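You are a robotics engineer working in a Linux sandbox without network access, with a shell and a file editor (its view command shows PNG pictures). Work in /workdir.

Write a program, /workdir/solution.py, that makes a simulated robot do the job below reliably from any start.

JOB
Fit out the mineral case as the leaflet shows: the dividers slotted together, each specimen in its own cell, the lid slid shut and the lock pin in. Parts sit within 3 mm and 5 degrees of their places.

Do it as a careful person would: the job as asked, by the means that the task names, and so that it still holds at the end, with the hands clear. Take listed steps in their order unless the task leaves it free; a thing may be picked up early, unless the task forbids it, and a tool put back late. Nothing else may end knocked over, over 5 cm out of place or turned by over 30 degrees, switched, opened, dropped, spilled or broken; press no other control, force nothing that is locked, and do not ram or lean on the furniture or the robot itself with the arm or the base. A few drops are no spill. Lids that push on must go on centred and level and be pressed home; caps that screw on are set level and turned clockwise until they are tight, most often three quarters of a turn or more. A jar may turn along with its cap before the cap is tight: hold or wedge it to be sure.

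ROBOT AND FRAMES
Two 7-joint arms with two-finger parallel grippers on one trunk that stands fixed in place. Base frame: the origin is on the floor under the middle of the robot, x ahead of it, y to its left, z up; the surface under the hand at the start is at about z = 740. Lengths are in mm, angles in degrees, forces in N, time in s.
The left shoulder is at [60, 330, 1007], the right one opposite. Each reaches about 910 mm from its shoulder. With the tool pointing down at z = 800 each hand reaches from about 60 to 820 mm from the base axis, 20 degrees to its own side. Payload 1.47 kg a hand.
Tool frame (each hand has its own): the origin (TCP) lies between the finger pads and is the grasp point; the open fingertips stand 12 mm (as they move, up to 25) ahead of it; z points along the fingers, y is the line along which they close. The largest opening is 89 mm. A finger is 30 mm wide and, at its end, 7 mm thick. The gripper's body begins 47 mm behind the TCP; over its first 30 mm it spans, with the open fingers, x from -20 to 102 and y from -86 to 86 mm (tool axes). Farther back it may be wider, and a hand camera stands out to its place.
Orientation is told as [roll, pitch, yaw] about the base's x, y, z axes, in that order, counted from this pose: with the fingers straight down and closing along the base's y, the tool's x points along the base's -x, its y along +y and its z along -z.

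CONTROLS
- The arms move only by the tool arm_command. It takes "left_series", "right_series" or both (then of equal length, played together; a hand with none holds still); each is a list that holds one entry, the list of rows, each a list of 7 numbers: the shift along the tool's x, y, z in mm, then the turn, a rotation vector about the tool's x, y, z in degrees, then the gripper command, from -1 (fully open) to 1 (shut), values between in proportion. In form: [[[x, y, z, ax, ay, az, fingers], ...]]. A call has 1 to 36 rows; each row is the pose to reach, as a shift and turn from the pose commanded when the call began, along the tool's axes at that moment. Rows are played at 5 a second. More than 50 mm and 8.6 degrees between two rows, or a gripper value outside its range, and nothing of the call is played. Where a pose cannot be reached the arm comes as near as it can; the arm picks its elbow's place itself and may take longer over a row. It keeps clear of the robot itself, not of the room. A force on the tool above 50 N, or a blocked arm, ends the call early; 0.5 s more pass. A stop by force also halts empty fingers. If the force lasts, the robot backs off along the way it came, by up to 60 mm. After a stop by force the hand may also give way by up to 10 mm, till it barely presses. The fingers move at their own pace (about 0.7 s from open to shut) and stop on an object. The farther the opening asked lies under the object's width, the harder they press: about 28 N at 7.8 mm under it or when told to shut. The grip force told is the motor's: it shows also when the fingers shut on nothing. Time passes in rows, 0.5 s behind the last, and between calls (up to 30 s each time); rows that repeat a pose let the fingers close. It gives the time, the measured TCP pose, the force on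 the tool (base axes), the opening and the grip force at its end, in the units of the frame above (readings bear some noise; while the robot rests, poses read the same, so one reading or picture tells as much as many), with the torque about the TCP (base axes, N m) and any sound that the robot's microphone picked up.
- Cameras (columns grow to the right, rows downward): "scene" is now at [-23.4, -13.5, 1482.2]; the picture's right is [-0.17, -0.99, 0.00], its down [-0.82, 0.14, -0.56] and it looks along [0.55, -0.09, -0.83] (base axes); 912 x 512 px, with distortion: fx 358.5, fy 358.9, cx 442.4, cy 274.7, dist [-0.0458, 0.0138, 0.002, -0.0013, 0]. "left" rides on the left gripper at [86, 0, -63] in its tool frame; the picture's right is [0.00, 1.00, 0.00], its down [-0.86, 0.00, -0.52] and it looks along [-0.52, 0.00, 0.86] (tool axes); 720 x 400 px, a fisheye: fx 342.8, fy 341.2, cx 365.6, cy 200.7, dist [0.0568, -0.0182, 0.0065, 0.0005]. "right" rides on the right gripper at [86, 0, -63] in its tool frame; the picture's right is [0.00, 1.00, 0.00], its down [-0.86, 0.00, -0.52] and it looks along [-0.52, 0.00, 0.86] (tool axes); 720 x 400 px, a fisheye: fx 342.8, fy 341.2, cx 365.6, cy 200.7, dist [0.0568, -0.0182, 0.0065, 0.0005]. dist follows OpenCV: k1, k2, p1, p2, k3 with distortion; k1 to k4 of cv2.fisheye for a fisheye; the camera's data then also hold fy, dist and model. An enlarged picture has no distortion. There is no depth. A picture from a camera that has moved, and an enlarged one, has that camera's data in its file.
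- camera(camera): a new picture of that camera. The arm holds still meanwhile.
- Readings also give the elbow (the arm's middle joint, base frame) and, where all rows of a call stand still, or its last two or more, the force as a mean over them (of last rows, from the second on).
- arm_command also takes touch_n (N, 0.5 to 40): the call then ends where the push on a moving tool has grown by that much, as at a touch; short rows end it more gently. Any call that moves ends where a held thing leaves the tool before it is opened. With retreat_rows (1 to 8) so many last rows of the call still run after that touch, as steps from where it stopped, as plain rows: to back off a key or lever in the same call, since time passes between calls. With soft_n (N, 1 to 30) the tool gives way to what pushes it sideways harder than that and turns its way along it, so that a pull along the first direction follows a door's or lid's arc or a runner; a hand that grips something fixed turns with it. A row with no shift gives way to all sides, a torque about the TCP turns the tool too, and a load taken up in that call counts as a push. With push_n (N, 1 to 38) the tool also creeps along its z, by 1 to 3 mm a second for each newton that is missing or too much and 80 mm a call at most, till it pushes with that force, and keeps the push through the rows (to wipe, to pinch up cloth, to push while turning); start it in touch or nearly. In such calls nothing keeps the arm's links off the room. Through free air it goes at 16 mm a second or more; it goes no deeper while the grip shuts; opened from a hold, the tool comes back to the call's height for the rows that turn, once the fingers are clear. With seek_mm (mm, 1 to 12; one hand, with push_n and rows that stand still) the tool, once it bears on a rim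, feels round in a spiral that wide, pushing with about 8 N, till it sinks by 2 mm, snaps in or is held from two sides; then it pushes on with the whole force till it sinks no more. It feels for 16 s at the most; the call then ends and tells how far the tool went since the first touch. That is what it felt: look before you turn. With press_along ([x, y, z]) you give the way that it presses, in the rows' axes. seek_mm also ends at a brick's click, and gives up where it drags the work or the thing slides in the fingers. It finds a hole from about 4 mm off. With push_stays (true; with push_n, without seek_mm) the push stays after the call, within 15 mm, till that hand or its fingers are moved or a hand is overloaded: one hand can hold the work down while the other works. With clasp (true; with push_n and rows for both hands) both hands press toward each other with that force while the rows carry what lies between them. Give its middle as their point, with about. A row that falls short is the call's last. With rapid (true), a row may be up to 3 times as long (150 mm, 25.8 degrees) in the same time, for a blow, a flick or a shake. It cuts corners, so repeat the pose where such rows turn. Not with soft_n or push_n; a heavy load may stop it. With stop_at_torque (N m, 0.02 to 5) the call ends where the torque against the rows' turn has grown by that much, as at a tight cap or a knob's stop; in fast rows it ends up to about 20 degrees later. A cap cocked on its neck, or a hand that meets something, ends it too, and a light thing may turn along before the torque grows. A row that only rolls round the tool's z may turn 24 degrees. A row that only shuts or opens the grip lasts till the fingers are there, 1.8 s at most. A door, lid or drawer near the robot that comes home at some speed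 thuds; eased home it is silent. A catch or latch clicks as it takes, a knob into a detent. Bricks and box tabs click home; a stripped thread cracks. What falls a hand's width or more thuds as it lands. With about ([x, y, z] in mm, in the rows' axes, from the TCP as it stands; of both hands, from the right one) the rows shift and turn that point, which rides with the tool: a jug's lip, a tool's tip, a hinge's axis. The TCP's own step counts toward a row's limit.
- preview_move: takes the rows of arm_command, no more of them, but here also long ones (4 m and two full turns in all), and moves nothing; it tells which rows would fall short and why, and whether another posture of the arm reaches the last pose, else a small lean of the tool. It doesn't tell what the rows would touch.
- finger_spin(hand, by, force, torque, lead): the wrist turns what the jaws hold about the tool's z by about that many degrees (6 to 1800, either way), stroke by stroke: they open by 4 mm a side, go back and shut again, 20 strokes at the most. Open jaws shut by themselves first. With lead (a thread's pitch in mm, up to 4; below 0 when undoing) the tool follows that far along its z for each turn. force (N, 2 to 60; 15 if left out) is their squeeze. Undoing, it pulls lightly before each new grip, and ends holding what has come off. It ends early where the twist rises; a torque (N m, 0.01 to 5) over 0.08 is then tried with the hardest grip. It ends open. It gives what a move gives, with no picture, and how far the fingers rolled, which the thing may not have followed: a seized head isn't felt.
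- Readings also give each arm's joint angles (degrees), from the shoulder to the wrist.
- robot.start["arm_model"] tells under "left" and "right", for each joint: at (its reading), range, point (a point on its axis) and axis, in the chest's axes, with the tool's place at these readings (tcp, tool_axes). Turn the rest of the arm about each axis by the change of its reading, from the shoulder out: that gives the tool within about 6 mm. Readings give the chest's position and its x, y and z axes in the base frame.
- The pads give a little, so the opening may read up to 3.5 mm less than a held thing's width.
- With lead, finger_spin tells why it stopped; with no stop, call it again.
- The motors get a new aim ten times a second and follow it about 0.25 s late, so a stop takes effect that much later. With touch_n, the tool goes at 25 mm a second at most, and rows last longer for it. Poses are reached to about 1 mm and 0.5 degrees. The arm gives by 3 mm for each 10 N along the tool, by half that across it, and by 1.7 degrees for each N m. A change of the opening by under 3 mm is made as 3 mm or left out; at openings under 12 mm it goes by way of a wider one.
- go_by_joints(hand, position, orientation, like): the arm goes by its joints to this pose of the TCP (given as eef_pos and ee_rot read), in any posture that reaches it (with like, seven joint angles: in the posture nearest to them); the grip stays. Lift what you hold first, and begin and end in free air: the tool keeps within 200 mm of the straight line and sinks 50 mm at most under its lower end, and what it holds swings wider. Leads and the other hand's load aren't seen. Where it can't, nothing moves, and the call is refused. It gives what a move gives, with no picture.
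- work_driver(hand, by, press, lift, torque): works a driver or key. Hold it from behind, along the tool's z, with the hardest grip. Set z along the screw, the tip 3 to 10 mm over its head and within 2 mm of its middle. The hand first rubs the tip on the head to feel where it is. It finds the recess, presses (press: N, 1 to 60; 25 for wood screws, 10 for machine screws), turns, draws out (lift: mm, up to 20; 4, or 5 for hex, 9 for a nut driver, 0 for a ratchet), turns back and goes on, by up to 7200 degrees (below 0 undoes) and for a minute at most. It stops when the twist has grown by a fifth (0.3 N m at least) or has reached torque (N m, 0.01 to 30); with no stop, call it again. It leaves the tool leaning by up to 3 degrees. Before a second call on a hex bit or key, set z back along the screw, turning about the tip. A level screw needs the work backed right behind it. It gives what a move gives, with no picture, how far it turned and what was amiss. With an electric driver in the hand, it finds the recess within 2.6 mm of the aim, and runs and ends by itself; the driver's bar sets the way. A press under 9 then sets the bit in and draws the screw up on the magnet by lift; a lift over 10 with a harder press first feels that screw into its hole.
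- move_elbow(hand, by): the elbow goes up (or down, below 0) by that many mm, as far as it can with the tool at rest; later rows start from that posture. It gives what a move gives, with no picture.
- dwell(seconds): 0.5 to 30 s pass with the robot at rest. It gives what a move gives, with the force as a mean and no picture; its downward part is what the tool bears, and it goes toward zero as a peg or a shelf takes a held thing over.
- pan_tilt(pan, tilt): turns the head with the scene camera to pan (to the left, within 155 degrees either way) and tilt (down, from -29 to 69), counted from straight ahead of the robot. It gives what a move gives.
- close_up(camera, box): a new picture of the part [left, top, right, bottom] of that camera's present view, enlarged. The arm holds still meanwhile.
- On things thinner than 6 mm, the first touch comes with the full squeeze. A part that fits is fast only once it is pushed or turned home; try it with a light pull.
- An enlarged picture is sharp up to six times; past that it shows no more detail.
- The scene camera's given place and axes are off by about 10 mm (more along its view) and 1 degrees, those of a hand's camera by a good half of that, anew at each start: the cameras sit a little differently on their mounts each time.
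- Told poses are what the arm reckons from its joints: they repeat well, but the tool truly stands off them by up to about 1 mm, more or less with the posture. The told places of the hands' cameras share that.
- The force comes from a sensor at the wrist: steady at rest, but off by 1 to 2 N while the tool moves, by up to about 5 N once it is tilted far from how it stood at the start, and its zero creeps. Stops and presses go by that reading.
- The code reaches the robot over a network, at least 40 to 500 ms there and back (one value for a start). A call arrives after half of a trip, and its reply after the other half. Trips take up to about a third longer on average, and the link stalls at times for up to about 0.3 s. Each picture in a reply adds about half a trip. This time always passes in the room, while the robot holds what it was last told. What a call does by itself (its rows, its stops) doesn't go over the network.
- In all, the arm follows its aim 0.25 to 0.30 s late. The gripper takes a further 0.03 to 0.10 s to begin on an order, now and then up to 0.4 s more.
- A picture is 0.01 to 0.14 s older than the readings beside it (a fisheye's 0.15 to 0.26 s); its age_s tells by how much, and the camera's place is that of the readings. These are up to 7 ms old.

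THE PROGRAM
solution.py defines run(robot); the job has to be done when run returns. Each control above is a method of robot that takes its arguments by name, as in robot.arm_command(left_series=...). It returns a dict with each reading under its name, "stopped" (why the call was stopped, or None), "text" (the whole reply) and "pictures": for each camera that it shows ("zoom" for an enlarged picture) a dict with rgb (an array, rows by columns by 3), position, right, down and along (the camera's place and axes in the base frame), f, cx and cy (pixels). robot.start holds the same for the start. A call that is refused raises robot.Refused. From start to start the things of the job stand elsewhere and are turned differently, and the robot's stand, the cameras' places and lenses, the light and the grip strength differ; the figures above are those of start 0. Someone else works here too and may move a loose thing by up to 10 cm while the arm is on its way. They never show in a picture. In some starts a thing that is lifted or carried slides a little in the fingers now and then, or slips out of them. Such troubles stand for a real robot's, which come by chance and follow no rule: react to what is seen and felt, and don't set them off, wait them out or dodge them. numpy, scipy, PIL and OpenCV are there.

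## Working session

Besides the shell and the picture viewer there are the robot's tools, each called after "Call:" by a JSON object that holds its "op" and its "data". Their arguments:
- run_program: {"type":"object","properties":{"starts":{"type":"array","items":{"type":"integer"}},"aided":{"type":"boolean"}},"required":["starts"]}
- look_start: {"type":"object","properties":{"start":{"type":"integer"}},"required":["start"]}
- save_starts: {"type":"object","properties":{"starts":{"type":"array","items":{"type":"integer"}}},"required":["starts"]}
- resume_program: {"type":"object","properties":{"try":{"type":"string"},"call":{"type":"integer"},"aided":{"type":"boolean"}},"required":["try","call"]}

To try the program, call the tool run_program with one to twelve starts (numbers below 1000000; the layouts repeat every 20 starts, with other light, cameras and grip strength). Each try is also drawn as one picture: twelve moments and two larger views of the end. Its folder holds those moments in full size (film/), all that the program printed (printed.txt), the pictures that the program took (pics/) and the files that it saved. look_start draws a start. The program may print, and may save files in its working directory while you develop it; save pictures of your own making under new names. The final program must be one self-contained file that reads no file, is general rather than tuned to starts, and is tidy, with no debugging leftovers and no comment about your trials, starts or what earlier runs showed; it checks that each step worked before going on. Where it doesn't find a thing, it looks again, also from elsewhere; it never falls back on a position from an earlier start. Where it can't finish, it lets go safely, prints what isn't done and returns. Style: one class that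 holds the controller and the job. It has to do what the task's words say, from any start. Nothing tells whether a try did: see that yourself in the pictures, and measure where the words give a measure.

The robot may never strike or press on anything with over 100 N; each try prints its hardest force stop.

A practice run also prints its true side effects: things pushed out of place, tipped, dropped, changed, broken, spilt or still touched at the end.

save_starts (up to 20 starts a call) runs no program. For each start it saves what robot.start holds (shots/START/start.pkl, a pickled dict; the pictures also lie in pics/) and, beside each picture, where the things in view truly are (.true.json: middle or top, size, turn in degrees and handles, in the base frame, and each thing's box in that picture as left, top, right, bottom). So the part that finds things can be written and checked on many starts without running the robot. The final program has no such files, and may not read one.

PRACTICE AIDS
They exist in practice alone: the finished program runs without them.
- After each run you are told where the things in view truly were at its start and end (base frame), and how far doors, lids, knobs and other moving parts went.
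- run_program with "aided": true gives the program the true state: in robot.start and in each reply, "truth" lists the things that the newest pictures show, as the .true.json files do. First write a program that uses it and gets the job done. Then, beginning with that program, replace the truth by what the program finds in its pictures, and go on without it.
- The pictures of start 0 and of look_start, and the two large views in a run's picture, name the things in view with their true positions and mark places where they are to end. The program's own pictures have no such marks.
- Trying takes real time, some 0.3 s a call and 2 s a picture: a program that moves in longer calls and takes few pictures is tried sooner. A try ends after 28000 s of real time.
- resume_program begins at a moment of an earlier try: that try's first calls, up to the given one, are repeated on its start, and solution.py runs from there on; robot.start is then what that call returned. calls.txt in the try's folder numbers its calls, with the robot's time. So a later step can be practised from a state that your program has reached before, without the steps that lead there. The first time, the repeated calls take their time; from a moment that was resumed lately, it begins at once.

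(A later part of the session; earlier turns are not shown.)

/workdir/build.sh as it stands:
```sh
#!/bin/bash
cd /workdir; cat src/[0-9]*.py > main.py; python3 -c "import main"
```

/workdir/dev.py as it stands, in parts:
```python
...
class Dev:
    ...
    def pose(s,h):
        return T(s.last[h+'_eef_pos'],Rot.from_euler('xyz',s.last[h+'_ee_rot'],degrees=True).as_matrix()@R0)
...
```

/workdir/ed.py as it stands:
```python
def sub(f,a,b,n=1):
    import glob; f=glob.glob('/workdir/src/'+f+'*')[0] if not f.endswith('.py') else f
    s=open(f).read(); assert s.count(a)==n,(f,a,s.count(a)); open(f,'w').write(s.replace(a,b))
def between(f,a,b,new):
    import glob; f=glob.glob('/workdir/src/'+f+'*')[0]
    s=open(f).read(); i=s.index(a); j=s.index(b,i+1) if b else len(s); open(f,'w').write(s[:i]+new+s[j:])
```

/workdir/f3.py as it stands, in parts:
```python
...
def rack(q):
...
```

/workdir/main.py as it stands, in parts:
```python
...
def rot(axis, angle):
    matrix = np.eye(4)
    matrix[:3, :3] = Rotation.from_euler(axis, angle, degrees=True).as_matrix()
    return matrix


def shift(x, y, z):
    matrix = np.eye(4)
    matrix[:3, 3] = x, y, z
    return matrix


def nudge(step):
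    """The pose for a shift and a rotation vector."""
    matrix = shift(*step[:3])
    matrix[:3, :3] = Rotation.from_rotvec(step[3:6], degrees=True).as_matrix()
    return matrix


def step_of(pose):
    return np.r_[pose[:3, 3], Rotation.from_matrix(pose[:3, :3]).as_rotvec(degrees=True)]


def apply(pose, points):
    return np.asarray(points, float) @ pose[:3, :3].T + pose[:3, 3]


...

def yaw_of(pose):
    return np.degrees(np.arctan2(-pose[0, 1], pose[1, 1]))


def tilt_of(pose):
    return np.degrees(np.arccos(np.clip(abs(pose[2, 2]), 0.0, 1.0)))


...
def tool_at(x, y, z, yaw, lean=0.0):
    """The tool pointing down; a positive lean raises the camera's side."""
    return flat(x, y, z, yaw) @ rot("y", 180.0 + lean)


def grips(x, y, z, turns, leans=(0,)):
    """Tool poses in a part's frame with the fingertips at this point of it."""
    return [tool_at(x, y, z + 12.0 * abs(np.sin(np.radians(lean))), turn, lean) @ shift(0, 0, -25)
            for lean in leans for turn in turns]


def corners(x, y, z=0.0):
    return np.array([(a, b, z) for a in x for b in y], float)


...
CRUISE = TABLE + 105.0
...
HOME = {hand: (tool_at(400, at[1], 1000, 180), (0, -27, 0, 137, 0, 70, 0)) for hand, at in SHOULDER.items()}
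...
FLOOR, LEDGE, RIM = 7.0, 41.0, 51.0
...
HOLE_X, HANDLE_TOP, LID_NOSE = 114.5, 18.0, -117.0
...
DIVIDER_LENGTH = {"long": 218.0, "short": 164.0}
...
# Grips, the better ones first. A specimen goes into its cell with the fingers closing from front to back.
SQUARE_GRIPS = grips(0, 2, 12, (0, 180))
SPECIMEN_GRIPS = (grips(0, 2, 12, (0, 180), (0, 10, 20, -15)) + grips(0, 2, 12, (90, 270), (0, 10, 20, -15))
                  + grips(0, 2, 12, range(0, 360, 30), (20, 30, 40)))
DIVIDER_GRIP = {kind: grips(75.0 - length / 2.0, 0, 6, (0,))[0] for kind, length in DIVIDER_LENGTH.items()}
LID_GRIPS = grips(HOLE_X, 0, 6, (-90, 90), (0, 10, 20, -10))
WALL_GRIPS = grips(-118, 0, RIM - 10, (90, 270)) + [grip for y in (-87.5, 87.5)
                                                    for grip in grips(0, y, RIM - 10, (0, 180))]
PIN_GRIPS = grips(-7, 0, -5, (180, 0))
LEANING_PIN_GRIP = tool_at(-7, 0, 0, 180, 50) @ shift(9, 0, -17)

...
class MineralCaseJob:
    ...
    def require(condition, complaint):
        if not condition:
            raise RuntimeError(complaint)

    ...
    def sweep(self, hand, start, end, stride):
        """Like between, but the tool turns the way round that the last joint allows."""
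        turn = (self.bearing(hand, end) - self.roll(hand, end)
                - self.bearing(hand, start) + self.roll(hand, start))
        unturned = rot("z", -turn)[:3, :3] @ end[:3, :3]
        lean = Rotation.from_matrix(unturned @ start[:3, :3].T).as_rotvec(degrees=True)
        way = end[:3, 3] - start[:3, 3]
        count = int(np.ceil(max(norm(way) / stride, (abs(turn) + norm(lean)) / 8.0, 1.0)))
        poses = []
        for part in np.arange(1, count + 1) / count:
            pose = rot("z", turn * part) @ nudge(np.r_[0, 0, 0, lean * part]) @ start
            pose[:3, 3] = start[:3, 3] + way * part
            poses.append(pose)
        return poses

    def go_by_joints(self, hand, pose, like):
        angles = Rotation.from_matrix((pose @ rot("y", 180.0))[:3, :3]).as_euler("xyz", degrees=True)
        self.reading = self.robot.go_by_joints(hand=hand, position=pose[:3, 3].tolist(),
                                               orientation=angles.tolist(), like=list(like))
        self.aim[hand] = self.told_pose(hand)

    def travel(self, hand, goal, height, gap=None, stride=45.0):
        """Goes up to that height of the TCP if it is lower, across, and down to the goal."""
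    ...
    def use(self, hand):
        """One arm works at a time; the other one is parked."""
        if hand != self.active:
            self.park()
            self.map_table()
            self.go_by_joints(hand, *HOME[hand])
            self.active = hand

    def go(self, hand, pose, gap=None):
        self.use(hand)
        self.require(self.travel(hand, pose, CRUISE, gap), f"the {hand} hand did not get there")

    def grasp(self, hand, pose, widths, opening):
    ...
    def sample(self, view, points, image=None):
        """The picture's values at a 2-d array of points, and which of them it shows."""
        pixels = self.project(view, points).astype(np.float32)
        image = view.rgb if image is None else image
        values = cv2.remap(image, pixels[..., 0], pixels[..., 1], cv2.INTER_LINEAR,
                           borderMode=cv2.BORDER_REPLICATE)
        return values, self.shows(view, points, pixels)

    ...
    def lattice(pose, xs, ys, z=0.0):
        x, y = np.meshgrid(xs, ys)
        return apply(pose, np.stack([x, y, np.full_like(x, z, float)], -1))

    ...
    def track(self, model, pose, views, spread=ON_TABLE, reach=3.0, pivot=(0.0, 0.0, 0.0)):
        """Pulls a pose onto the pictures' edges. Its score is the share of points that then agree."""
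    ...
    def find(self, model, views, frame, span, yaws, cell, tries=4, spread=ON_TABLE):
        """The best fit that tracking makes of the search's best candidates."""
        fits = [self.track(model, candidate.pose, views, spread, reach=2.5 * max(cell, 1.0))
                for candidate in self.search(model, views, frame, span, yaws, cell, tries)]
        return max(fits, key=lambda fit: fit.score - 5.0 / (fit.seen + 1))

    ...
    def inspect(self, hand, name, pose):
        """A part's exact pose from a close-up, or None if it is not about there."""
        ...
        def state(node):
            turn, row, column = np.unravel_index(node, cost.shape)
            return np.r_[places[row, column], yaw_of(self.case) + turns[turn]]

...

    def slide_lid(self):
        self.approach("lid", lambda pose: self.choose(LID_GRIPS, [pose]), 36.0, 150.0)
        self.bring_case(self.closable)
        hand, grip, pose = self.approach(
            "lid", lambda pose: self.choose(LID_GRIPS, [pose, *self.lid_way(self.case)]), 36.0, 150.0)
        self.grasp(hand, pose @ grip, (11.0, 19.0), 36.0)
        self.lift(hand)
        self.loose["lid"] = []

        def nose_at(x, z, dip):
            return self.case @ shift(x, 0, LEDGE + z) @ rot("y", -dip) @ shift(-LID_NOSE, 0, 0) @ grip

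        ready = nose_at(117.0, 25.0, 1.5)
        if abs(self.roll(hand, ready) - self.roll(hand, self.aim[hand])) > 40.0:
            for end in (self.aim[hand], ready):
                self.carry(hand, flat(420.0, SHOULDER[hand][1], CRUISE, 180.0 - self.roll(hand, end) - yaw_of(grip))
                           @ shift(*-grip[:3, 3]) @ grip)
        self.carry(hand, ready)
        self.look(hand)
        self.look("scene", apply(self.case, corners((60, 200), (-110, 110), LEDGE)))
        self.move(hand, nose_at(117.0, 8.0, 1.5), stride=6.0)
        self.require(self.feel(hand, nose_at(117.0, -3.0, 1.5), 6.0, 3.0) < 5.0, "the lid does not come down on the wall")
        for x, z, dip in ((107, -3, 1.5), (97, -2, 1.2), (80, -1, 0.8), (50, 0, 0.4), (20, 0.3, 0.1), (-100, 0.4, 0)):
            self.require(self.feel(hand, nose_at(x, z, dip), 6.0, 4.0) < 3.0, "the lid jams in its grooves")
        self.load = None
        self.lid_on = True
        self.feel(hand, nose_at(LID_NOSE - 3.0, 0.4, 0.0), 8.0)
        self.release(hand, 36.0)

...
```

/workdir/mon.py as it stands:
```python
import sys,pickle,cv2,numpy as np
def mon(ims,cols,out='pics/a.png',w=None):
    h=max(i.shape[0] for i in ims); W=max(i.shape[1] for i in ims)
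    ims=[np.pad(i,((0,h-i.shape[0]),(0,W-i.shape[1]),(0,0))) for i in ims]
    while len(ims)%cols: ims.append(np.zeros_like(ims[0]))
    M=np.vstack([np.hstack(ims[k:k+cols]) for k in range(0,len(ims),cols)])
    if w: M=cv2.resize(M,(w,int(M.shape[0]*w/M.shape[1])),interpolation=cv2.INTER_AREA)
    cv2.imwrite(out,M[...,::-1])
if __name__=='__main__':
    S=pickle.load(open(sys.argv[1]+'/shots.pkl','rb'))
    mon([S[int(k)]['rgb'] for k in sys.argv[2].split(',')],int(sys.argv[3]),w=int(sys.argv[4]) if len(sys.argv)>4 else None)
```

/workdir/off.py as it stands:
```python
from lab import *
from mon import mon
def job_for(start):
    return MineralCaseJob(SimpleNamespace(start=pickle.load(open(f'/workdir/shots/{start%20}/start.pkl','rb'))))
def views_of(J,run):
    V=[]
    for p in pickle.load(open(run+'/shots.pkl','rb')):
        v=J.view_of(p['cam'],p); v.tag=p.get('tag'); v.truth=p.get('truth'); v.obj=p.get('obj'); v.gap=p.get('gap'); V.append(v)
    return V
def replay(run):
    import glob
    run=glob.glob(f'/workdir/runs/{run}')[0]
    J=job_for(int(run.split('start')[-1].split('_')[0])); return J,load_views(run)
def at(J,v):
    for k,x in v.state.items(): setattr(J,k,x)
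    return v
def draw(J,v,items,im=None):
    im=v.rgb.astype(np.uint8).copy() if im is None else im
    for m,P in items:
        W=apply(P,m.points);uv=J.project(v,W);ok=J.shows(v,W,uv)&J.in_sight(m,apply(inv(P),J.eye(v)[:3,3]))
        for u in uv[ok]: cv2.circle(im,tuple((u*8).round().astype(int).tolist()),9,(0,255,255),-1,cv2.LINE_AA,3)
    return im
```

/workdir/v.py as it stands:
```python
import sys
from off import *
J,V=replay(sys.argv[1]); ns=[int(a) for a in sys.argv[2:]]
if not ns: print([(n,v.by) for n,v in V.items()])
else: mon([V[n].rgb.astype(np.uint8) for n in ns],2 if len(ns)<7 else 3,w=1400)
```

View /workdir/pics/a.png

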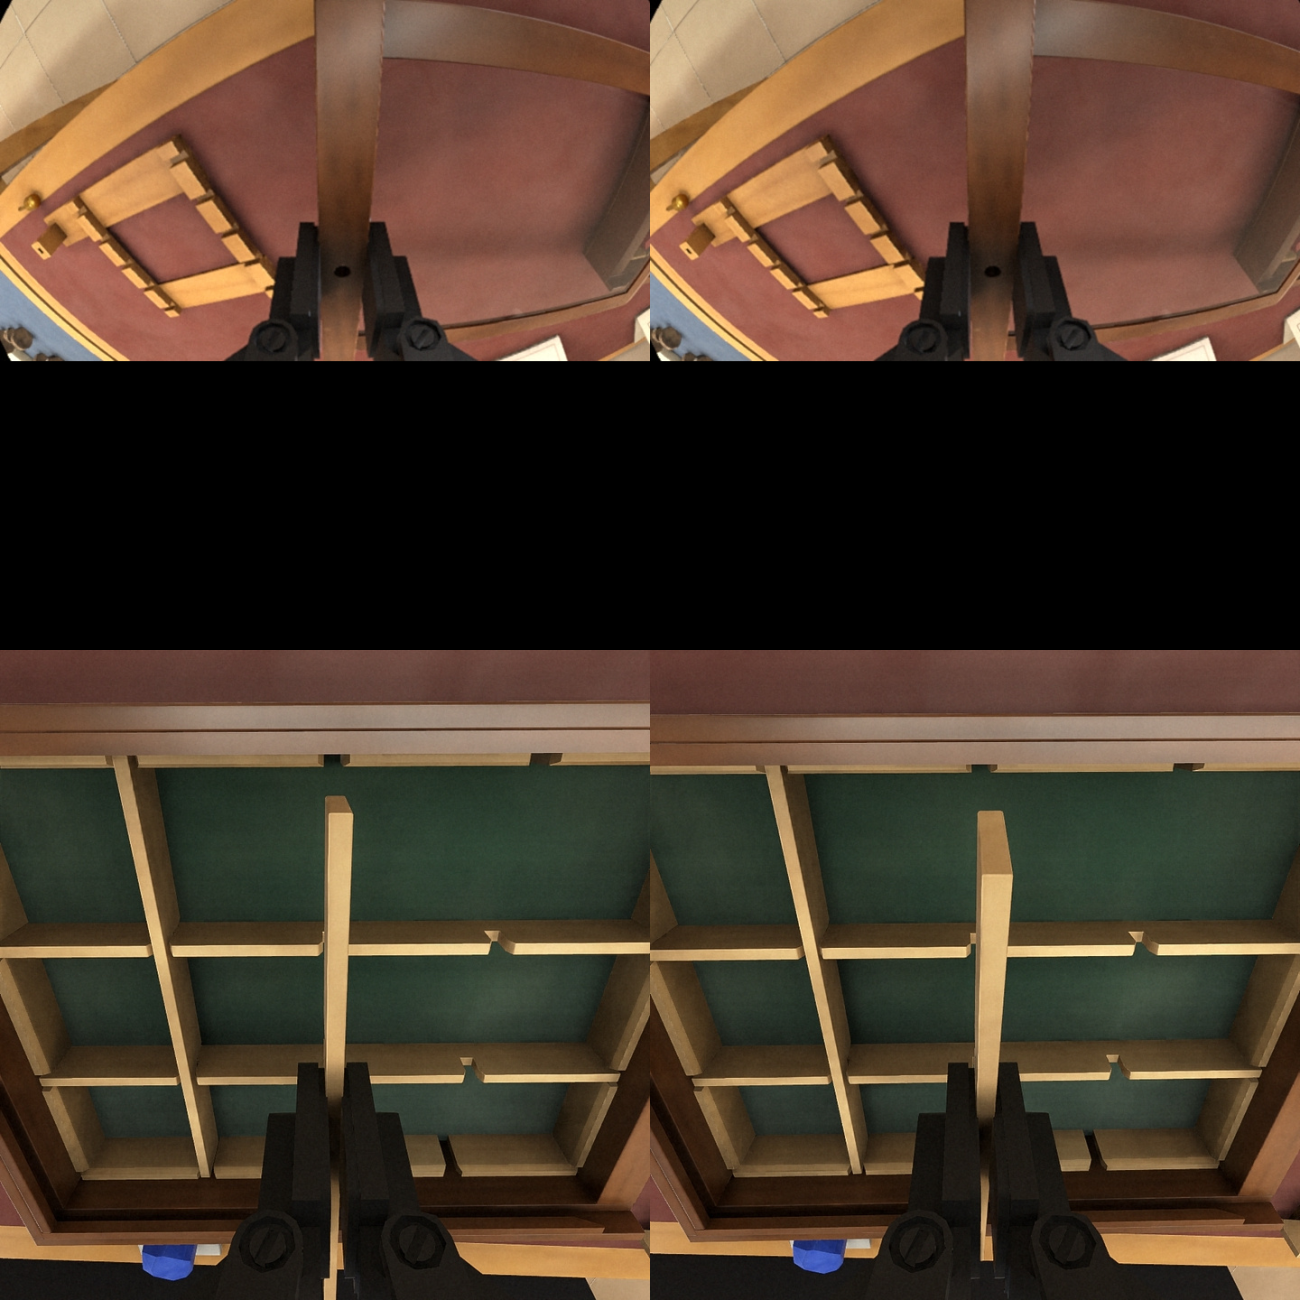

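```bash
cd /workdir; python3 v.py 020_start5 441 481; ls runs/020_start5/film; grep -n "#44[0-9]\|#45[0-3]" runs/020_start5/log.txt | grep EX | cut -c1-50,200-600; sed -n 442,452p runs/020_start5/calls.txt | cut -c1-300
```

```text
00_0s.png
01_72s.png
02_161s.png
03_372s.png
04_608s.png
05_765s.png
06_907s.png
07_1025s.png
08_1071s.png
09_1120s.png
10_1166s.png
11_1202s.png
442 861.5 s arm_command
443 863.2 s arm_command
444 864.8 s arm_command
445 866.3 s arm_command
446 868.3 s arm_command
447 870.9 s arm_command
448 873.5 s arm_command
449 877.6 s arm_command
450 883.1 s arm_command
451 886.1 s arm_command
452 887.5 s arm_command
```

View /workdir/pics/a.png

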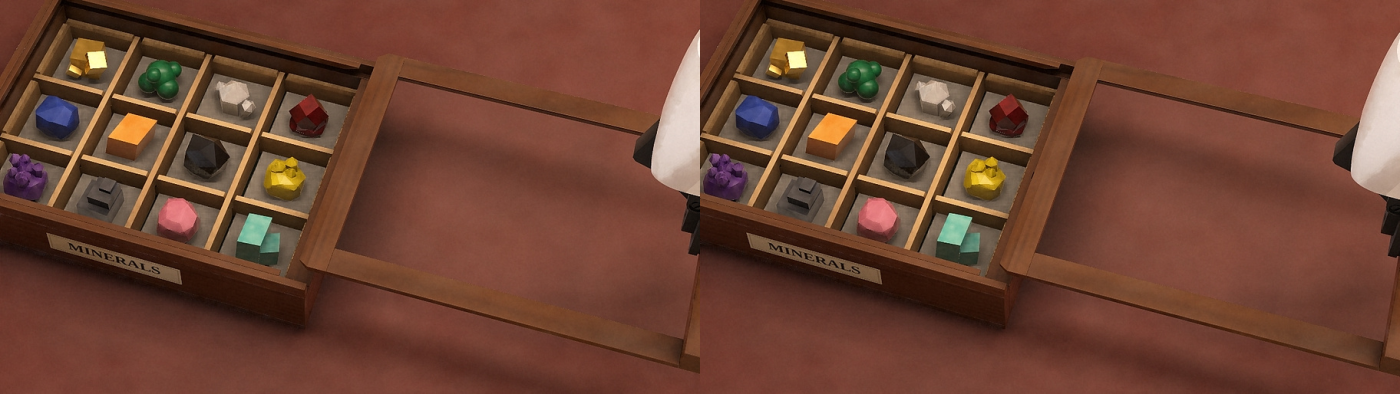

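```bash
cd /workdir; python3 - <<'E'
from off import *
J,V=replay('020_start5'); v=at(J,V[404])
P=J.inspect.__func__  # noqa
fit=J.find(J.models['lid'],[v],v.state['loose']['lid'][0],25.0,np.arange(-4,4.1,1),1.5,spread=FLAT_ON_TABLE)
ims=[]
for ys in (np.arange(60,95,.08),np.arange(-95,-60,.08)):
    im=J.sample(v,J.lattice(fit.pose,np.arange(-125,-85,.08),ys,3.0))[0]; im=np.clip(im*1.5,0,255).astype(np.uint8)
    for x in (-117,-107,-97): im[::8,int((x+125)/.08)]=(0,255,255)
    for y in (80,86,-80,-86):
        k=int((y-ys[0])/.08)
        if 0<=k<len(ys): im[k,::8]=(0,255,255)
    ims.append(im)
v=V[441]; ims.append(cv2.resize(v.rgb[30:130,400:520].astype(np.uint8),None,fx=4,fy=4)); ims.append(cv2.resize(v.rgb[300:420,330:480].astype(np.uint8),None,fx=3.3,fy=3.3))
print(v.rgb.shape)
mon(ims,2)
E
```

```text
(514, 912, 3)
```

View /workdir/pics/a.png

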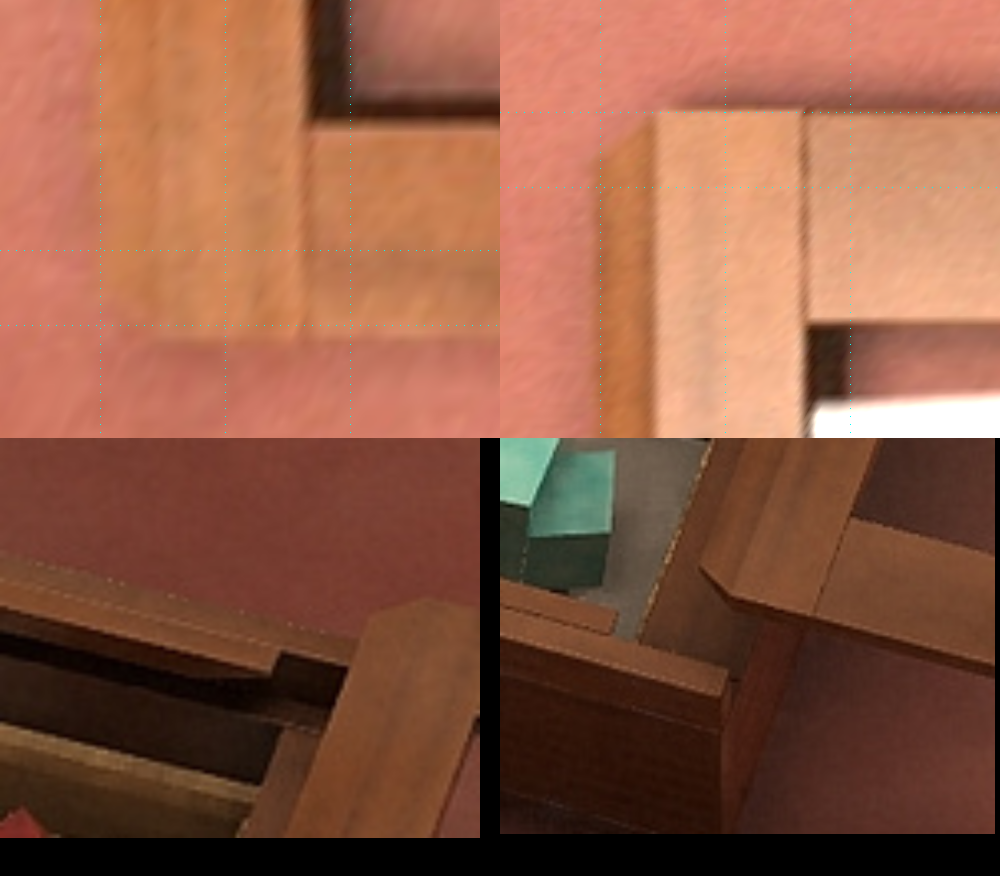

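```bash
cd /workdir; W=170 ./lg 020_start13 "===== place_specimen ..garnet" 90 | grep -v "close_up\|camera\|go_by" | head -50; W=200 ./lg 020_start10 "=====" 60 | grep -v "close_up\|camera" | tail -22
```

```text
   ===== place_specimen ('garnet',) after call 239 real 390
#240 t450.3  right=10 -> [776.8, -48.9, 837.1] [0.1, 30.0, -164.8] F[-0.1, -0.2, 0.1] gap 46.1  
   find inspect (817.3 -37.5 740.6 | yaw -74.03 tilt 0.0) moved [ 0.1 -1.   0.6  0.   0.   0.5] score 1.00/152
#243 t453.1  right=2 -> [795.1, -44.5, 802.0] [0.0, 30.1, -163.8] F[-0.3, -0.4, 0.5] gap 46.1  
#244 t455.5  right=7 touch_n=5.0 -> [804.3, -41.5, 784.1] [0.1, 30.0, -163.8] F[-0.3, -0.2, -0.1] gap 46.1 STOP r7 dF as much as was asked; the commanded pose now lies on
   feel grasp left 5.0
   TROUBLE the fingers met something on their way down
#245 t457.0  right=3 -> [804.4, -41.6, 784.5] [0.1, 30.0, -163.8] F[-0.1, -0.4, 0.0] gap 54.1  
#246 t458.9  right=5 -> [775.1, -50.6, 836.0] [0.1, 30.1, -163.8] F[-0.3, 0.0, 0.2] gap 54.1  
#247 t462.1  right=12 -> [400.4, -332.4, 999.3] [-0.4, 0.1, 180.0] F[0.2, -0.2, 0.3] gap 54.1  
   find survey (600.7 -167.2 740.0 | yaw 164.19 tilt 0.0) moved [-1.1 -0.2  0.   0.   0.   0. ] score 0.88/1471
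   SURVEY (599.5 -167.2 740.0 | yaw 164.14 tilt 0.0) {'lid': [[642.0, -455.0]], 'pin': [[368.0, -568.0]], 'lapis': [[435.0, 14.0]], 'sulphur': [[481.0, 195.0]], 'calcite'
#258 t478.9  right=12 -> [776.8, -50.6, 835.2] [-0.1, 29.9, -164.6] F[-0.3, -0.3, 0.3] gap 46.1  
   find inspect (817.1 -37.3 740.6 | yaw -74.03 tilt 0.0) moved [ 0.  -1.1  0.6  0.   0.   0.2] score 1.00/152
#261 t481.9  right=2 -> [795.2, -44.4, 801.4] [-0.1, 29.9, -164.1] F[-0.1, -0.2, 0.2] gap 46.1  
#262 t484.1  right=7 touch_n=5.0 -> [806.6, -39.7, 781.2] [0.1, 30.0, -164.1] F[-1.3, 0.7, 2.0] gap 46.1  
   feel grasp left 0.0
#263 t485.8  right=3 -> [806.8, -41.0, 782.0] [-0.1, 30.3, -163.9] F[-1.2, -0.7, 3.3] gap 0.0  
   TROUBLE the fingers missed it
#264 t487.4  right=3 -> [807.4, -41.6, 782.5] [-0.1, 30.5, -164.0] F[-0.6, -0.8, 3.5] gap 8.0  
#265 t489.4  right=5 -> [777.8, -49.2, 832.4] [-0.1, 30.1, -164.0] F[0.0, -0.3, 0.3] gap 8.0  
#266 t492.9  right=13 -> [400.2, -332.1, 998.9] [-0.2, 0.2, -179.7] F[0.0, -0.3, -0.2] gap 8.0  
   find survey (600.7 -167.3 740.0 | yaw 164.18 tilt 0.0) moved [-1.1 -0.2  0.   0.   0.   0. ] score 0.89/1471
   SURVEY (599.5 -167.2 740.0 | yaw 164.14 tilt 0.0) {'lid': [[642.0, -455.0]], 'pin': [[368.0, -570.0]], 'lapis': [[435.0, 14.0]], 'sulphur': [[481.0, 195.0]], 'calcite'
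#277 t510.7  right=13 -> [779.6, -13.6, 827.6] [0.1, 40.0, 169.1] F[0.1, 0.0, 0.4] gap 46.1  
   find inspect (833.8 -24.3 740.5 | yaw -69.69 tilt 0.0) moved [-0.6 -1.1  0.5  0.   0.   1.1] score 1.00/152
#280 t513.5  right=2 -> [803.5, -19.0, 798.3] [-0.4, 39.8, 170.4] F[-0.2, 0.0, 0.0] gap 46.1  
#281 t515.8  right=7 touch_n=5.0 -> [819.0, -21.3, 778.9] [-0.3, 39.8, 170.4] F[-0.2, -0.2, 0.0] gap 46.1  
   feel grasp left 0.0
#282 t517.6  right=3 -> [819.3, -20.9, 782.8] [-0.5, 40.1, 170.4] F[-1.8, -0.5, 4.9] gap 0.0  
   TROUBLE the fingers missed it
#283 t519.5  right=3 -> [818.9, -20.9, 782.5] [-0.5, 40.1, 170.4] F[-0.1, -0.1, 0.3] gap 8.0  
#284 t521.4  right=5 -> [781.1, -15.4, 824.7] [0.0, 39.9, 170.7] F[0.1, 0.0, -0.1] gap 8.0  
#285 t524.8  right=13 -> [400.5, -332.0, 999.2] [0.0, 0.3, -179.7] F[0.0, -0.5, 0.3] gap 8.0  
   find survey (600.7 -167.3 740.0 | yaw 164.19 tilt 0.0) moved [-1.1 -0.2  0.   0.   0.   0. ] score 0.89/1471
   SURVEY (599.5 -167.2 740.0 | yaw 164.14 tilt 0.0) {'lid': [[642.0, -455.0]], 'pin': [[368.0, -568.0]], 'lapis': [[435.0, 14.0]], 'sulphur': [[481.0, 195.0]], 'calcite'
#296 t543.8  right=13 -> [787.3, -25.4, 827.7] [0.3, 39.8, -174.8] F[-0.2, -0.2, 0.2] gap 46.1  
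   find inspect (843.8 -22.7 740.6 | yaw -51.53 tilt 0.0) moved [-1.5 -0.8  0.6  0.   0.   3.7] score 1.00/152
#299 t546.8  right=2 -> [813.6, -27.3, 798.2] [-0.2, 40.0, -171.8] F[-0.3, -0.4, -0.1] gap 46.1  
#300 t549.0  right=7 touch_n=5.0 -> [829.6, -24.6, 779.7] [-0.2, 40.0, -171.7] F[-0.1, -0.2, 0.0] gap 46.1  
   feel grasp left 0.0
#301 t550.7  right=3 -> [829.7, -24.6, 780.6] [-0.3, 40.1, -171.7] F[-1.1, 0.3, 2.4] gap 0.0  
   TROUBLE the fingers missed it
#302 t552.3  right=3 -> [829.3, -24.7, 779.2] [-0.3, 40.1, -171.7] F[-0.3, 0.2, 0.3] gap 8.0  
#303 t554.2  right=5 -> [790.7, -30.4, 825.3] [-0.3, 40.1, -171.7] F[-0.1, 0.0, 0.0] gap 8.0  
#304 t557.7  right=13 -> [399.3, -330.8, 998.3] [-0.3, 0.1, 179.9] F[0.1, -0.1, 0.1] gap 8.0  
   find survey (600.7 -167.3 740.0 | yaw 164.19 tilt 0.0) moved [-1.1 -0.2  0.   0.   0.   0. ] score 0.89/1471
   SURVEY (599.5 -167.2 740.0 | yaw 164.14 tilt 0.0) {'lid': [[642.0, -455.0]], 'pin': [[368.0, -568.0]], 'lapis': [[435.0, 14.0]], 'sulphur': [[481.0, 195.0]], 'calcite'
#22 t36.5  right=20 -> [704.5, -212.7, 904.2] [0.0, -0.2, -89.8] F[0.2, 0.0, -0.7] gap 88.8  
   sight (691.1 -198.4 743.6 | yaw 111.53 tilt 0.5) 0.84
#25 t41.5  right=10 -> [691.7, -199.2, 873.6] [-0.2, -0.2, -168.3] F[0.2, 0.0, 0.0] gap 88.8  
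   sight (703.9 -199.8 743.3 | yaw 111.49 tilt 0.3) 0.75
#28 t46.3  right=8 -> [397.9, -330.5, 998.0] [-0.1, 0.3, 179.9] F[-0.1, 0.1, -0.7] gap 88.8  
#29 t48.8 go_by_joints hand=right position=[250.0, -560.0, 1050.0] -> [251.0, -559.3, 1049.3] [0.1, -0.1, -179.8] F[0.2, -0.1, -0.3] gap 88.8  
#31 t51.3 go_by_joints hand=left position=[400.0, 330.0, 1000.0] -> [400.2, 329.2, 999.7] [0.0, -0.3, -179.9] F[-0.2, -0.2, 0.0] gap 88.8  
#32 t55.3  left=12 -> [682.9, -116.0, 930.4] [-0.3, 20.2, 139.9] F[0.0, -0.1, -0.2] gap 88.8  
   sight (696.8 -209.7 745.5 | yaw 112.80 tilt 0.7) 0.91
#35 t62.8  left=3 -> [605.4, -210.8, 933.7] [-0.1, 20.1, 139.3] F[-0.1, 0.0, -0.1] gap 88.8  
   sight (696.0 -209.0 744.0 | yaw 112.75 tilt 0.8) 0.95
#38 t68.6  left=14 -> [653.8, -174.0, 893.8] [-19.6, 3.5, 59.3] F[0.0, 0.1, -0.4] gap 88.8  
   sight (694.3 -208.2 743.7 | yaw 112.97 tilt 0.5) 0.93
#41 t72.3  left=25 -> [651.6, -172.4, 892.7] [-14.9, 3.8, 78.3] F[-0.1, 0.2, 0.0] gap 88.8  EX ['left hand out of reach, approached as far as the arm can: row 4 (row 4: the arm is stretched; short by 
   TROUBLE the left hand did not get there
#42 t74.5  left=3 -> [651.7, -173.0, 893.2] [-14.9, 3.8, 78.3] F[0.0, -0.2, -0.3] gap 88.8  
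#43 t76.4  left=6 -> [636.3, -166.7, 950.4] [-14.8, 3.7, 78.2] F[0.0, 0.0, -0.4] gap 88.8  
#44 t79.5 go_by_joints hand=left position=[200.0, 640.0, 1050.0] -> [199.5, 639.7, 1049.6] [0.1, 0.1, -120.0] F[-0.3, -0.4, -0.2] gap 88.8  
#45 t81.2 go_by_joints hand=right position=[250.0, -560.0, 1050.0] -> [249.8, -560.4, 1049.6] [0.1, 0.0, -179.8] F[0.5, -0.3, 0.0] gap 88.8  
#46 t82.4 pan_tilt pan=-6.0 tilt=54.0 -> [249.8, -560.4, 1049.7] [0.1, 0.0, -179.8] F[0.4, -0.2, -0.1] gap 88.8  
#55 t89.1 go_by_joints hand=right position=[400.0, -330.0, 1000.0] -> [400.1, -329.8, 999.7] [0.0, -0.1, -179.9] F[0.1, 0.0, -0.2] gap 88.8  
#56 t92.3  right=8 -> [702.0, -152.1, 942.0] [0.2, 0.2, -170.0] F[0.5, 0.1, -0.4] gap 88.8  
```

```bash
cd /workdir; grep -h -B4 "left the tool" runs/019_start8/log.txt runs/020_start*/log.txt | grep "^#\|--" | grep -v "close_up"| sed -E 's/ q\[[^]]*\]//' | cut -c1-200; python3 v.py 020_start1
```

```text
#214 t369.7  left=6 touch_n=4.0 -> [582.1, -76.9, 806.5] [0.3, 0.0, -87.5] F[0.2, 0.2, 0.5] gap 25.2 STOP stopped in row 6 (left hand): the force on the tool changed by as much as was asked; the comma
#215 t370.9  left=11 touch_n=3.0 -> [582.2, -77.0, 806.5] [0.3, 0.0, -87.6] F[-0.2, 0.5, 0.8] gap 25.2 STOP stopped in row 3 (left hand): the force on the tool changed by as much as was asked; the com
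#216 t377.7  left=31 -> [420.0, 342.7, 824.8] [-0.1, 0.2, 49.9] F[-0.3, 0.3, 0.1] gap 0.0 STOP stopped in row 31 (left hand): the held thing left the tool; the commanded pose is now the measured one E
--
#405 t664.7  left=3 -> [677.6, 24.2, 779.3] [-0.1, -0.2, -65.7] F[-0.2, 0.1, 0.3] gap 23.1  
#406 t666.7  left=3 -> [678.6, 24.0, 794.8] [-0.1, -0.2, -65.7] F[-0.4, 0.5, -0.3] gap 23.1  
#409 t669.6  left=11 -> [641.8, -15.7, 844.9] [-0.1, 0.1, -71.2] F[-0.3, 0.4, 0.1] gap 0.0 STOP stopped in row 5 (left hand): the held thing left the tool; the commanded pose is now the measured one E
--
#512 t819.3  right=3 -> [491.7, 212.0, 779.7] [-0.3, -0.1, -134.6] F[-0.2, 0.5, 0.7] gap 22.1  
#513 t820.5  right=3 -> [492.3, 211.8, 794.0] [-0.2, -0.2, -134.6] F[0.1, 0.5, -1.0] gap 22.1  
#516 t823.3  right=16 -> [491.3, 196.0, 846.2] [-0.2, 0.1, -132.8] F[0.2, 0.3, 0.0] gap 0.0 STOP stopped in row 4 (right hand): the held thing left the tool; the commanded pose is now the measured one
--
#92 t179.2  right=7 touch_n=5.0 -> [458.3, -468.6, 778.5] [0.0, 0.0, 82.0] F[0.0, 0.1, 0.1] gap 18.0  
#93 t180.9  right=3 -> [458.4, -468.6, 778.5] [0.0, 0.0, 82.0] F[0.0, 0.1, 0.2] gap 4.1  
#94 t182.4  right=4 -> [458.4, -468.3, 803.9] [0.4, 0.0, 82.0] F[-0.1, -0.1, 0.0] gap 4.1  
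#95 t184.2  right=17 -> [491.9, -382.2, 844.8] [0.5, 0.2, 104.9] F[0.4, -0.1, 0.2] gap 0.0 STOP stopped in row 6 (right hand): the held thing left the tool; the commanded pose is now the measured one 
[(5, 'table_views'), (6, 'table_views'), (7, 'table_views'), (8, 'table_views'), (9, 'table_views'), (10, 'table_views'), (11, 'map_table'), (15, 'calibrate'), (18, 'calibrate'), (21, 'calibrate'), (24, 'calibrate'), (27, 'calibrate'), (30, 'map_table'), (34, 'calibrate'), (37, 'calibrate'), (40, 'calibrate'), (43, 'calibrate'), (46, 'calibrate'), (49, 'prepare'), (50, 'table_views'), (51, 'table_views'), (52, 'table_views'), (53, 'table_views'), (54, 'table_views'), (55, 'table_views'), (56, 'map_table'), (57, 'map_table'), (61, 'inspect'), (68, 'align'), (76, 'inspect'), (83, 'align'), (90, 'inspect'), (100, 'table_views'), (101, 'table_views'), (102, 'table_views'), (103, 'table_views'), (104, 'table_views'), (105, 'table_views'), (106, 'map_table'), (107, 'map_table'), (111, 'inspect'), (118, 'table_views'), (119, 'table_views'), (120, 'table_views'), (121, 'table_views'), (122, 'table_views'), (123, 'table_views'), (124, 'map_table'), (125, 'map_table'), (129, 'inspect'), (136, 'table_views'), (137, 'table_views'), (138, 'table_views'), (139, 'table_views'), (140, 'table_views'), (141, 'table_views'), (142, 'map_table'), (143, 'map_table'), (147, 'inspect'), (154, 'table_views'), (155, 'table_views'), (156, 'table_views'), (157, 'table_views'), (158, 'table_views'), (159, 'table_views'), (160, 'map_table'), (161, 'map_table'), (165, 'inspect'), (172, 'run')]
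```

```bash
cd /workdir; python3 - <<'E'
from off import *
J,V=replay('020_start1'); J3,V3=replay('020_start13')
mon([V[111].rgb.astype(np.uint8),V[102].rgb.astype(np.uint8),V3[242].rgb.astype(np.uint8),V3[279].rgb.astype(np.uint8)],2,w=1400)
print(V3[242].truth[:0], [t for t in V3[242].truth if 'garnet' in t['name']])
E
```

```text
[] [{'name': 'garnet specimen', 'centre': [818.0, -38.0, 753.0], 'size': [47.0, 47.0, 27.0], 'yaw': -74.0, 'tilt': 0, 'foot_top_z': [740.0, 767.0]}]
```

View /workdir/pics/a.png

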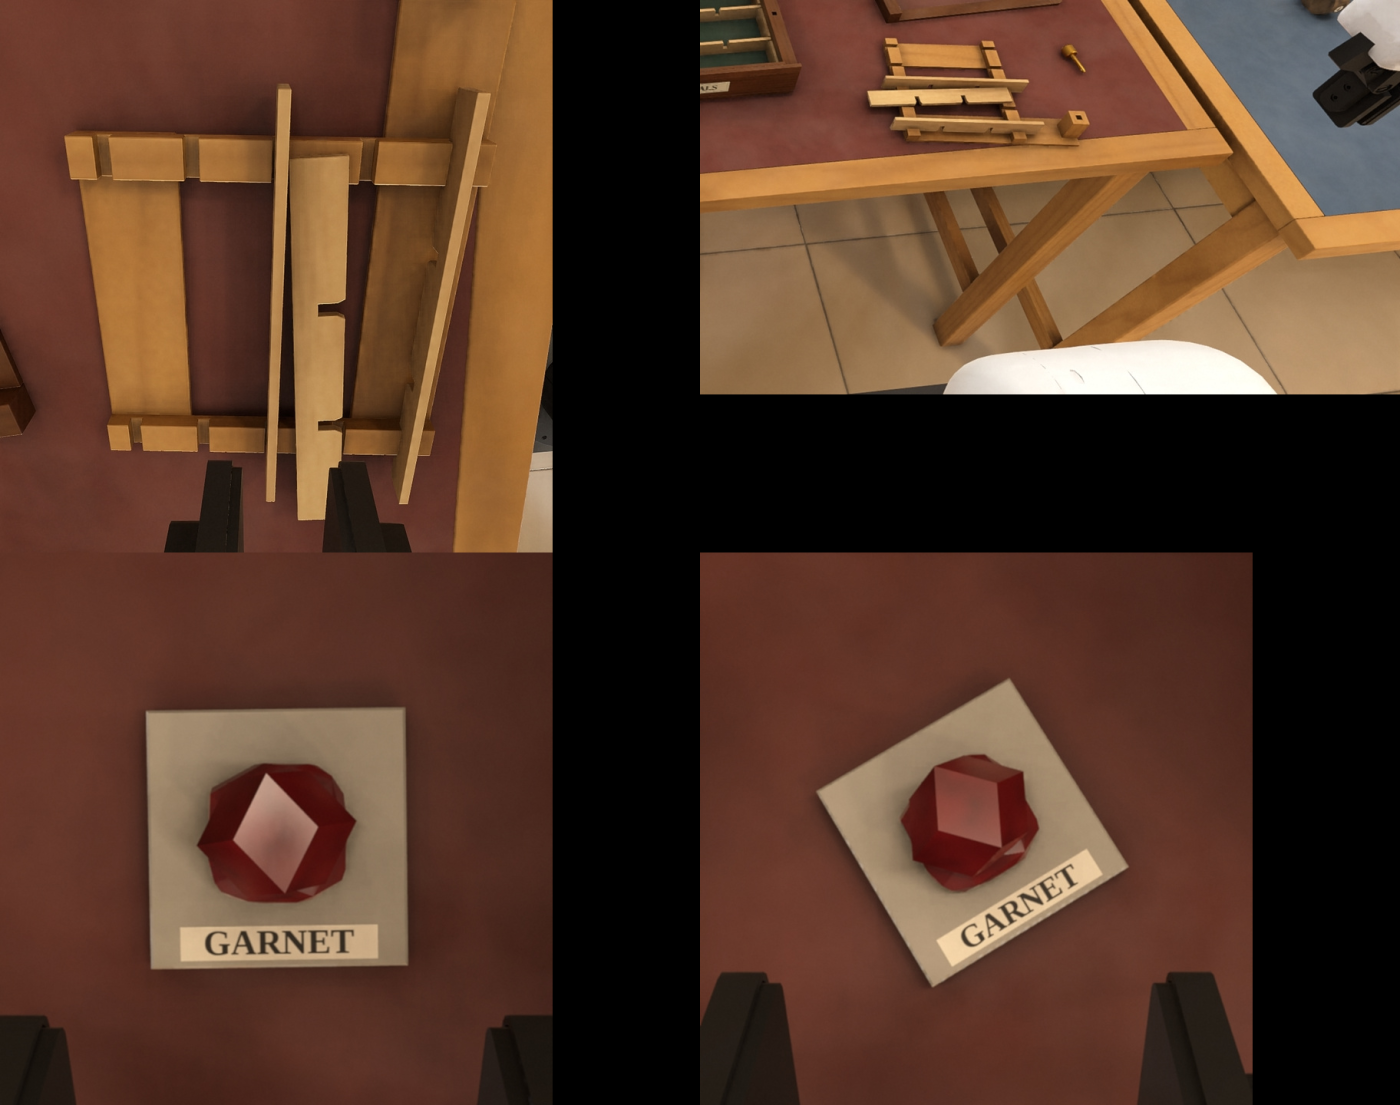

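```bash
cd /workdir
python3 - <<'E'
from ed import *
between('00','def grips(','def corners(','''def grips(x, y, z, turns, leans=(0,)):
    """Tool poses in a part's frame with this point of it 4 mm inside the pads' ends.
    A leaning finger takes it near its lower corner, which so stays off the ground."""
    return [tool_at(x, y, z, turn, lean) @ shift(np.clip(lean / 4.0, -7.5, 7.5), 0, -21)
            for lean in leans for turn in turns]


''')
sub('00','''SQUARE_GRIPS = grips(0, 2, 12, (0, 180))
SPECIMEN_GRIPS = (grips(0, 2, 12, (0, 180), (0, 10, 20, -15)) + grips(0, 2, 12, (90, 270), (0, 10, 20, -15))
                  + grips(0, 2, 12, range(0, 360, 30), (20, 30, 40)))
DIVIDER_GRIP = {kind: grips(75.0 - length / 2.0, 0, 6, (0,))[0] for kind, length in DIVIDER_LENGTH.items()}
LID_GRIPS = grips(HOLE_X, 0, 6, (-90, 90), (0, 10, 20, -10))
WALL_GRIPS = grips(-118, 0, RIM - 10, (90, 270)) + [grip for y in (-87.5, 87.5)
                                                    for grip in grips(0, y, RIM - 10, (0, 180))]
PIN_GRIPS = grips(-7, 0, -5, (180, 0))
''','''SQUARE_GRIPS = grips(0, 2, 16, (0, 180))
SPECIMEN_GRIPS = (grips(0, 2, 16, (0, 180), (0, 10, 20, -15, 30)) + grips(0, 2, 16, (90, 270), (0, 10, 20, -15, 30))
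                  + grips(0, 2, 16, range(0, 360, 30), (30, 40)))
DIVIDER_GRIP = {kind: grips(75.0 - length / 2.0, 0, 10, (0,))[0] for kind, length in DIVIDER_LENGTH.items()}
LID_GRIPS = grips(HOLE_X, 0, 10, (-90, 90), (0, 10, 20, -10))
WALL_GRIPS = grips(-118, 0, RIM - 6, (90, 270)) + [grip for y in (-87.5, 87.5)
                                                   for grip in grips(0, y, RIM - 6, (0, 180))]
PIN_GRIPS = grips(-7, 0, -1, (180, 0))
''')
sub('00','''def yaw_of(pose):
    return np.degrees(np.arctan2(-pose[0, 1], pose[1, 1]))
''','''def swing_of(pose):
    """The rotation vector that leans the pose's z from the vertical to where it points."""
    axis = np.cross((0.0, 0.0, np.copysign(1.0, pose[2, 2])), pose[:3, 2])
    return axis * tilt_of(pose) / max(norm(axis), 1e-9)


def yaw_of(pose):
    """The turn about the vertical that is left when the lean is taken out."""
    upright = nudge(np.r_[0, 0, 0, -swing_of(pose)]) @ pose
    return np.degrees(np.arctan2(-upright[0, 1], upright[1, 1]))
''')
between('20','        unturned = rot("z", -turn)','    def go_by_joints','''        way, lean = end[:3, 3] - start[:3, 3], swing_of(end) - swing_of(start)
        count = int(np.ceil(max(norm(way) / stride, (abs(turn) + norm(lean)) / 8.0, 1.0)))
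        return [nudge(np.r_[start[:3, 3] + way * part, swing_of(start) + lean * part])
                @ tool_at(0, 0, 0, yaw_of(start) + turn * part) for part in np.arange(1, count + 1) / count]

''')
sub('20','''"""Like between, but the tool turns the way round that the last joint allows."""''','''"""Like between, but the tool leans and turns separately, the way round that the last joint allows."""''')
sub('25','''        self.use(hand)
        self.require(self.travel(hand, pose, CRUISE, gap), f"the {hand} hand did not get there")
''','''        """Takes the empty hand there; if the straight way is too far out, by way of its home."""
        self.use(hand)
        if not self.travel(hand, pose, CRUISE, gap):
            self.travel(hand, HOME[hand][0], CRUISE)
            self.require(self.travel(hand, pose, CRUISE), f"the {hand} hand did not get there")
''')
E
./build.sh; python3 - <<'E'
import sys; sys.path.insert(0,'/workdir')
from off import *
J=job_for(0)
a=tool_at(700,-200,900,170,20)@rot('z',80); b=tool_at(700,-200,900,170,20)@rot('z',-80)
for s,e in ((a,b),(tool_at(480,-630,790,53,50),tool_at(440,-370,870,94,-40))):
    P=[s]+J.sweep('right',s,e,30); print(len(P),abs(P[-1]-e).max(),max(norm(step_of(inv(p)@q)[3:]) for p,q in zip(P,P[1:])),[round(tilt_of(p)) for p in P])
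E
```

```text
21 7.216449660063518e-16 8.000000000000023 [20, 20, 20, 20, 20, 20, 20, 20, 20, 20, 20, 20, 20, 20, 20, 20, 20, 20, 20, 20, 20]
17 4.3021142204224816e-16 6.151811315708029 [50, 45, 40, 35, 31, 26, 22, 19, 16, 16, 16, 19, 22, 26, 31, 35, 40]
```

```bash
cd /workdir; python3 - <<'E'
from ed import *
sub('00','LID_GRIPS = grips(HOLE_X, 0, 10, (-90, 90), (0, 10, 20, -10))','LID_GRIPS = grips(HOLE_X, 0, 10, (-90, 90)) + grips(HOLE_X, 0, 12, (-90, 90), (10, 20, -10))')
E
./build.sh; python3 - <<'E'
from off import *
ims=[]
for run in ('020_start5','020_start0','020_start3','019_start8'):
    J,V=replay(run)
    for n,v in V.items():
        if v.by=='slide_lid' and v.camera!='scene':
            at(J,v); lid=v.state['case']
            g=min(LID_GRIPS,key=lambda g: norm(step_of(inv(lid@g)@v.tool)[3:]))
            P=v.tool@inv(g)
            for d in ([0]*6,[0,3,-3,2,0,0],[0,-3,-3,-2,0,0]):
                f=J.track(J.models['lid'],P@shift(HOLE_X,0,10)@nudge(np.array(d,float))@shift(-HOLE_X,0,-10),[v],(1,5,5,5,1,1),3.0,(HOLE_X,0,10))
                print(run,n,step_of(shift(-HOLE_X,0,-10)@inv(P)@f.pose@shift(HOLE_X,0,10)).round(2),'nose',(apply(inv(P)@f.pose,(-117,0,0))+(117,0,0)).round(1),'%.2f'%f.score,f.seen)
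                if not any(d): ims.append(draw(J,v,[(J.models['lid'],f.pose)]))
mon(ims[:4],2)
E
```

```text
020_start5 440 [-0.94 -0.14 -0.2  -0.21 -0.18 -0.11] nose [-0.9  0.3 -0.9] 0.82 154
020_start5 440 [-0.94 -0.14 -0.2  -0.2  -0.18 -0.11] nose [-0.9  0.3 -1. ] 0.81 154
020_start5 440 [-0.82 -0.25 -0.06 -0.2  -0.27 -0.21] nose [-0.8  0.5 -1.1] 0.80 154
020_start5 480 [-0.86 -0.83  0.45  0.14 -0.5  -0.23] nose [-0.8  0.1 -1.6] 0.77 152
020_start5 480 [-0.86 -0.83  0.44  0.16 -0.5  -0.22] nose [-0.8  0.1 -1.6] 0.75 152
020_start5 480 [-1.02 -0.5  -4.13 -3.44  0.2  -0.19] nose [-1.1 -0.3 -3.3] 0.60 177
020_start0 445 [ 0.74 -0.51  1.07 -1.04 -0.63  0.3 ] nose [ 0.9 -1.9 -1.5] 0.84 139
020_start0 445 [ 0.68  2.24 -1.43  0.02 -1.39 -0.28] nose [ 1.   3.4 -7. ] 0.50 142
020_start0 445 [ 0.74 -0.52  1.07 -1.03 -0.63  0.3 ] nose [ 0.9 -1.9 -1.5] 0.84 139
020_start3 436 [ 1.04  0.14  1.26 -0.2  -0.23  0.01] nose [1.1 0.1 0.3] 0.86 191
020_start3 436 [ 0.84 -0.12 -3.76  3.97  0.43 -0.21] nose [ 0.8  1.4 -2. ] 0.68 195
020_start3 436 [ 1.21  0.53  1.72 -1.13 -0.94  0.28] nose [ 1.4 -0.8 -2.1] 0.84 193
019_start8 602 [ 0.77 -0.22 -0.5  -0.5   0.14  0.02] nose [ 0.7 -0.4  0.1] 0.90 162
019_start8 602 [ 0.66 -0.77 -3.85  3.38  0.15 -0.22] nose [ 0.6  0.7 -3.2] 0.60 173
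019_start8 602 [ 0.76 -0.22 -0.51 -0.5   0.14  0.02] nose [ 0.7 -0.4  0.1] 0.90 162
```

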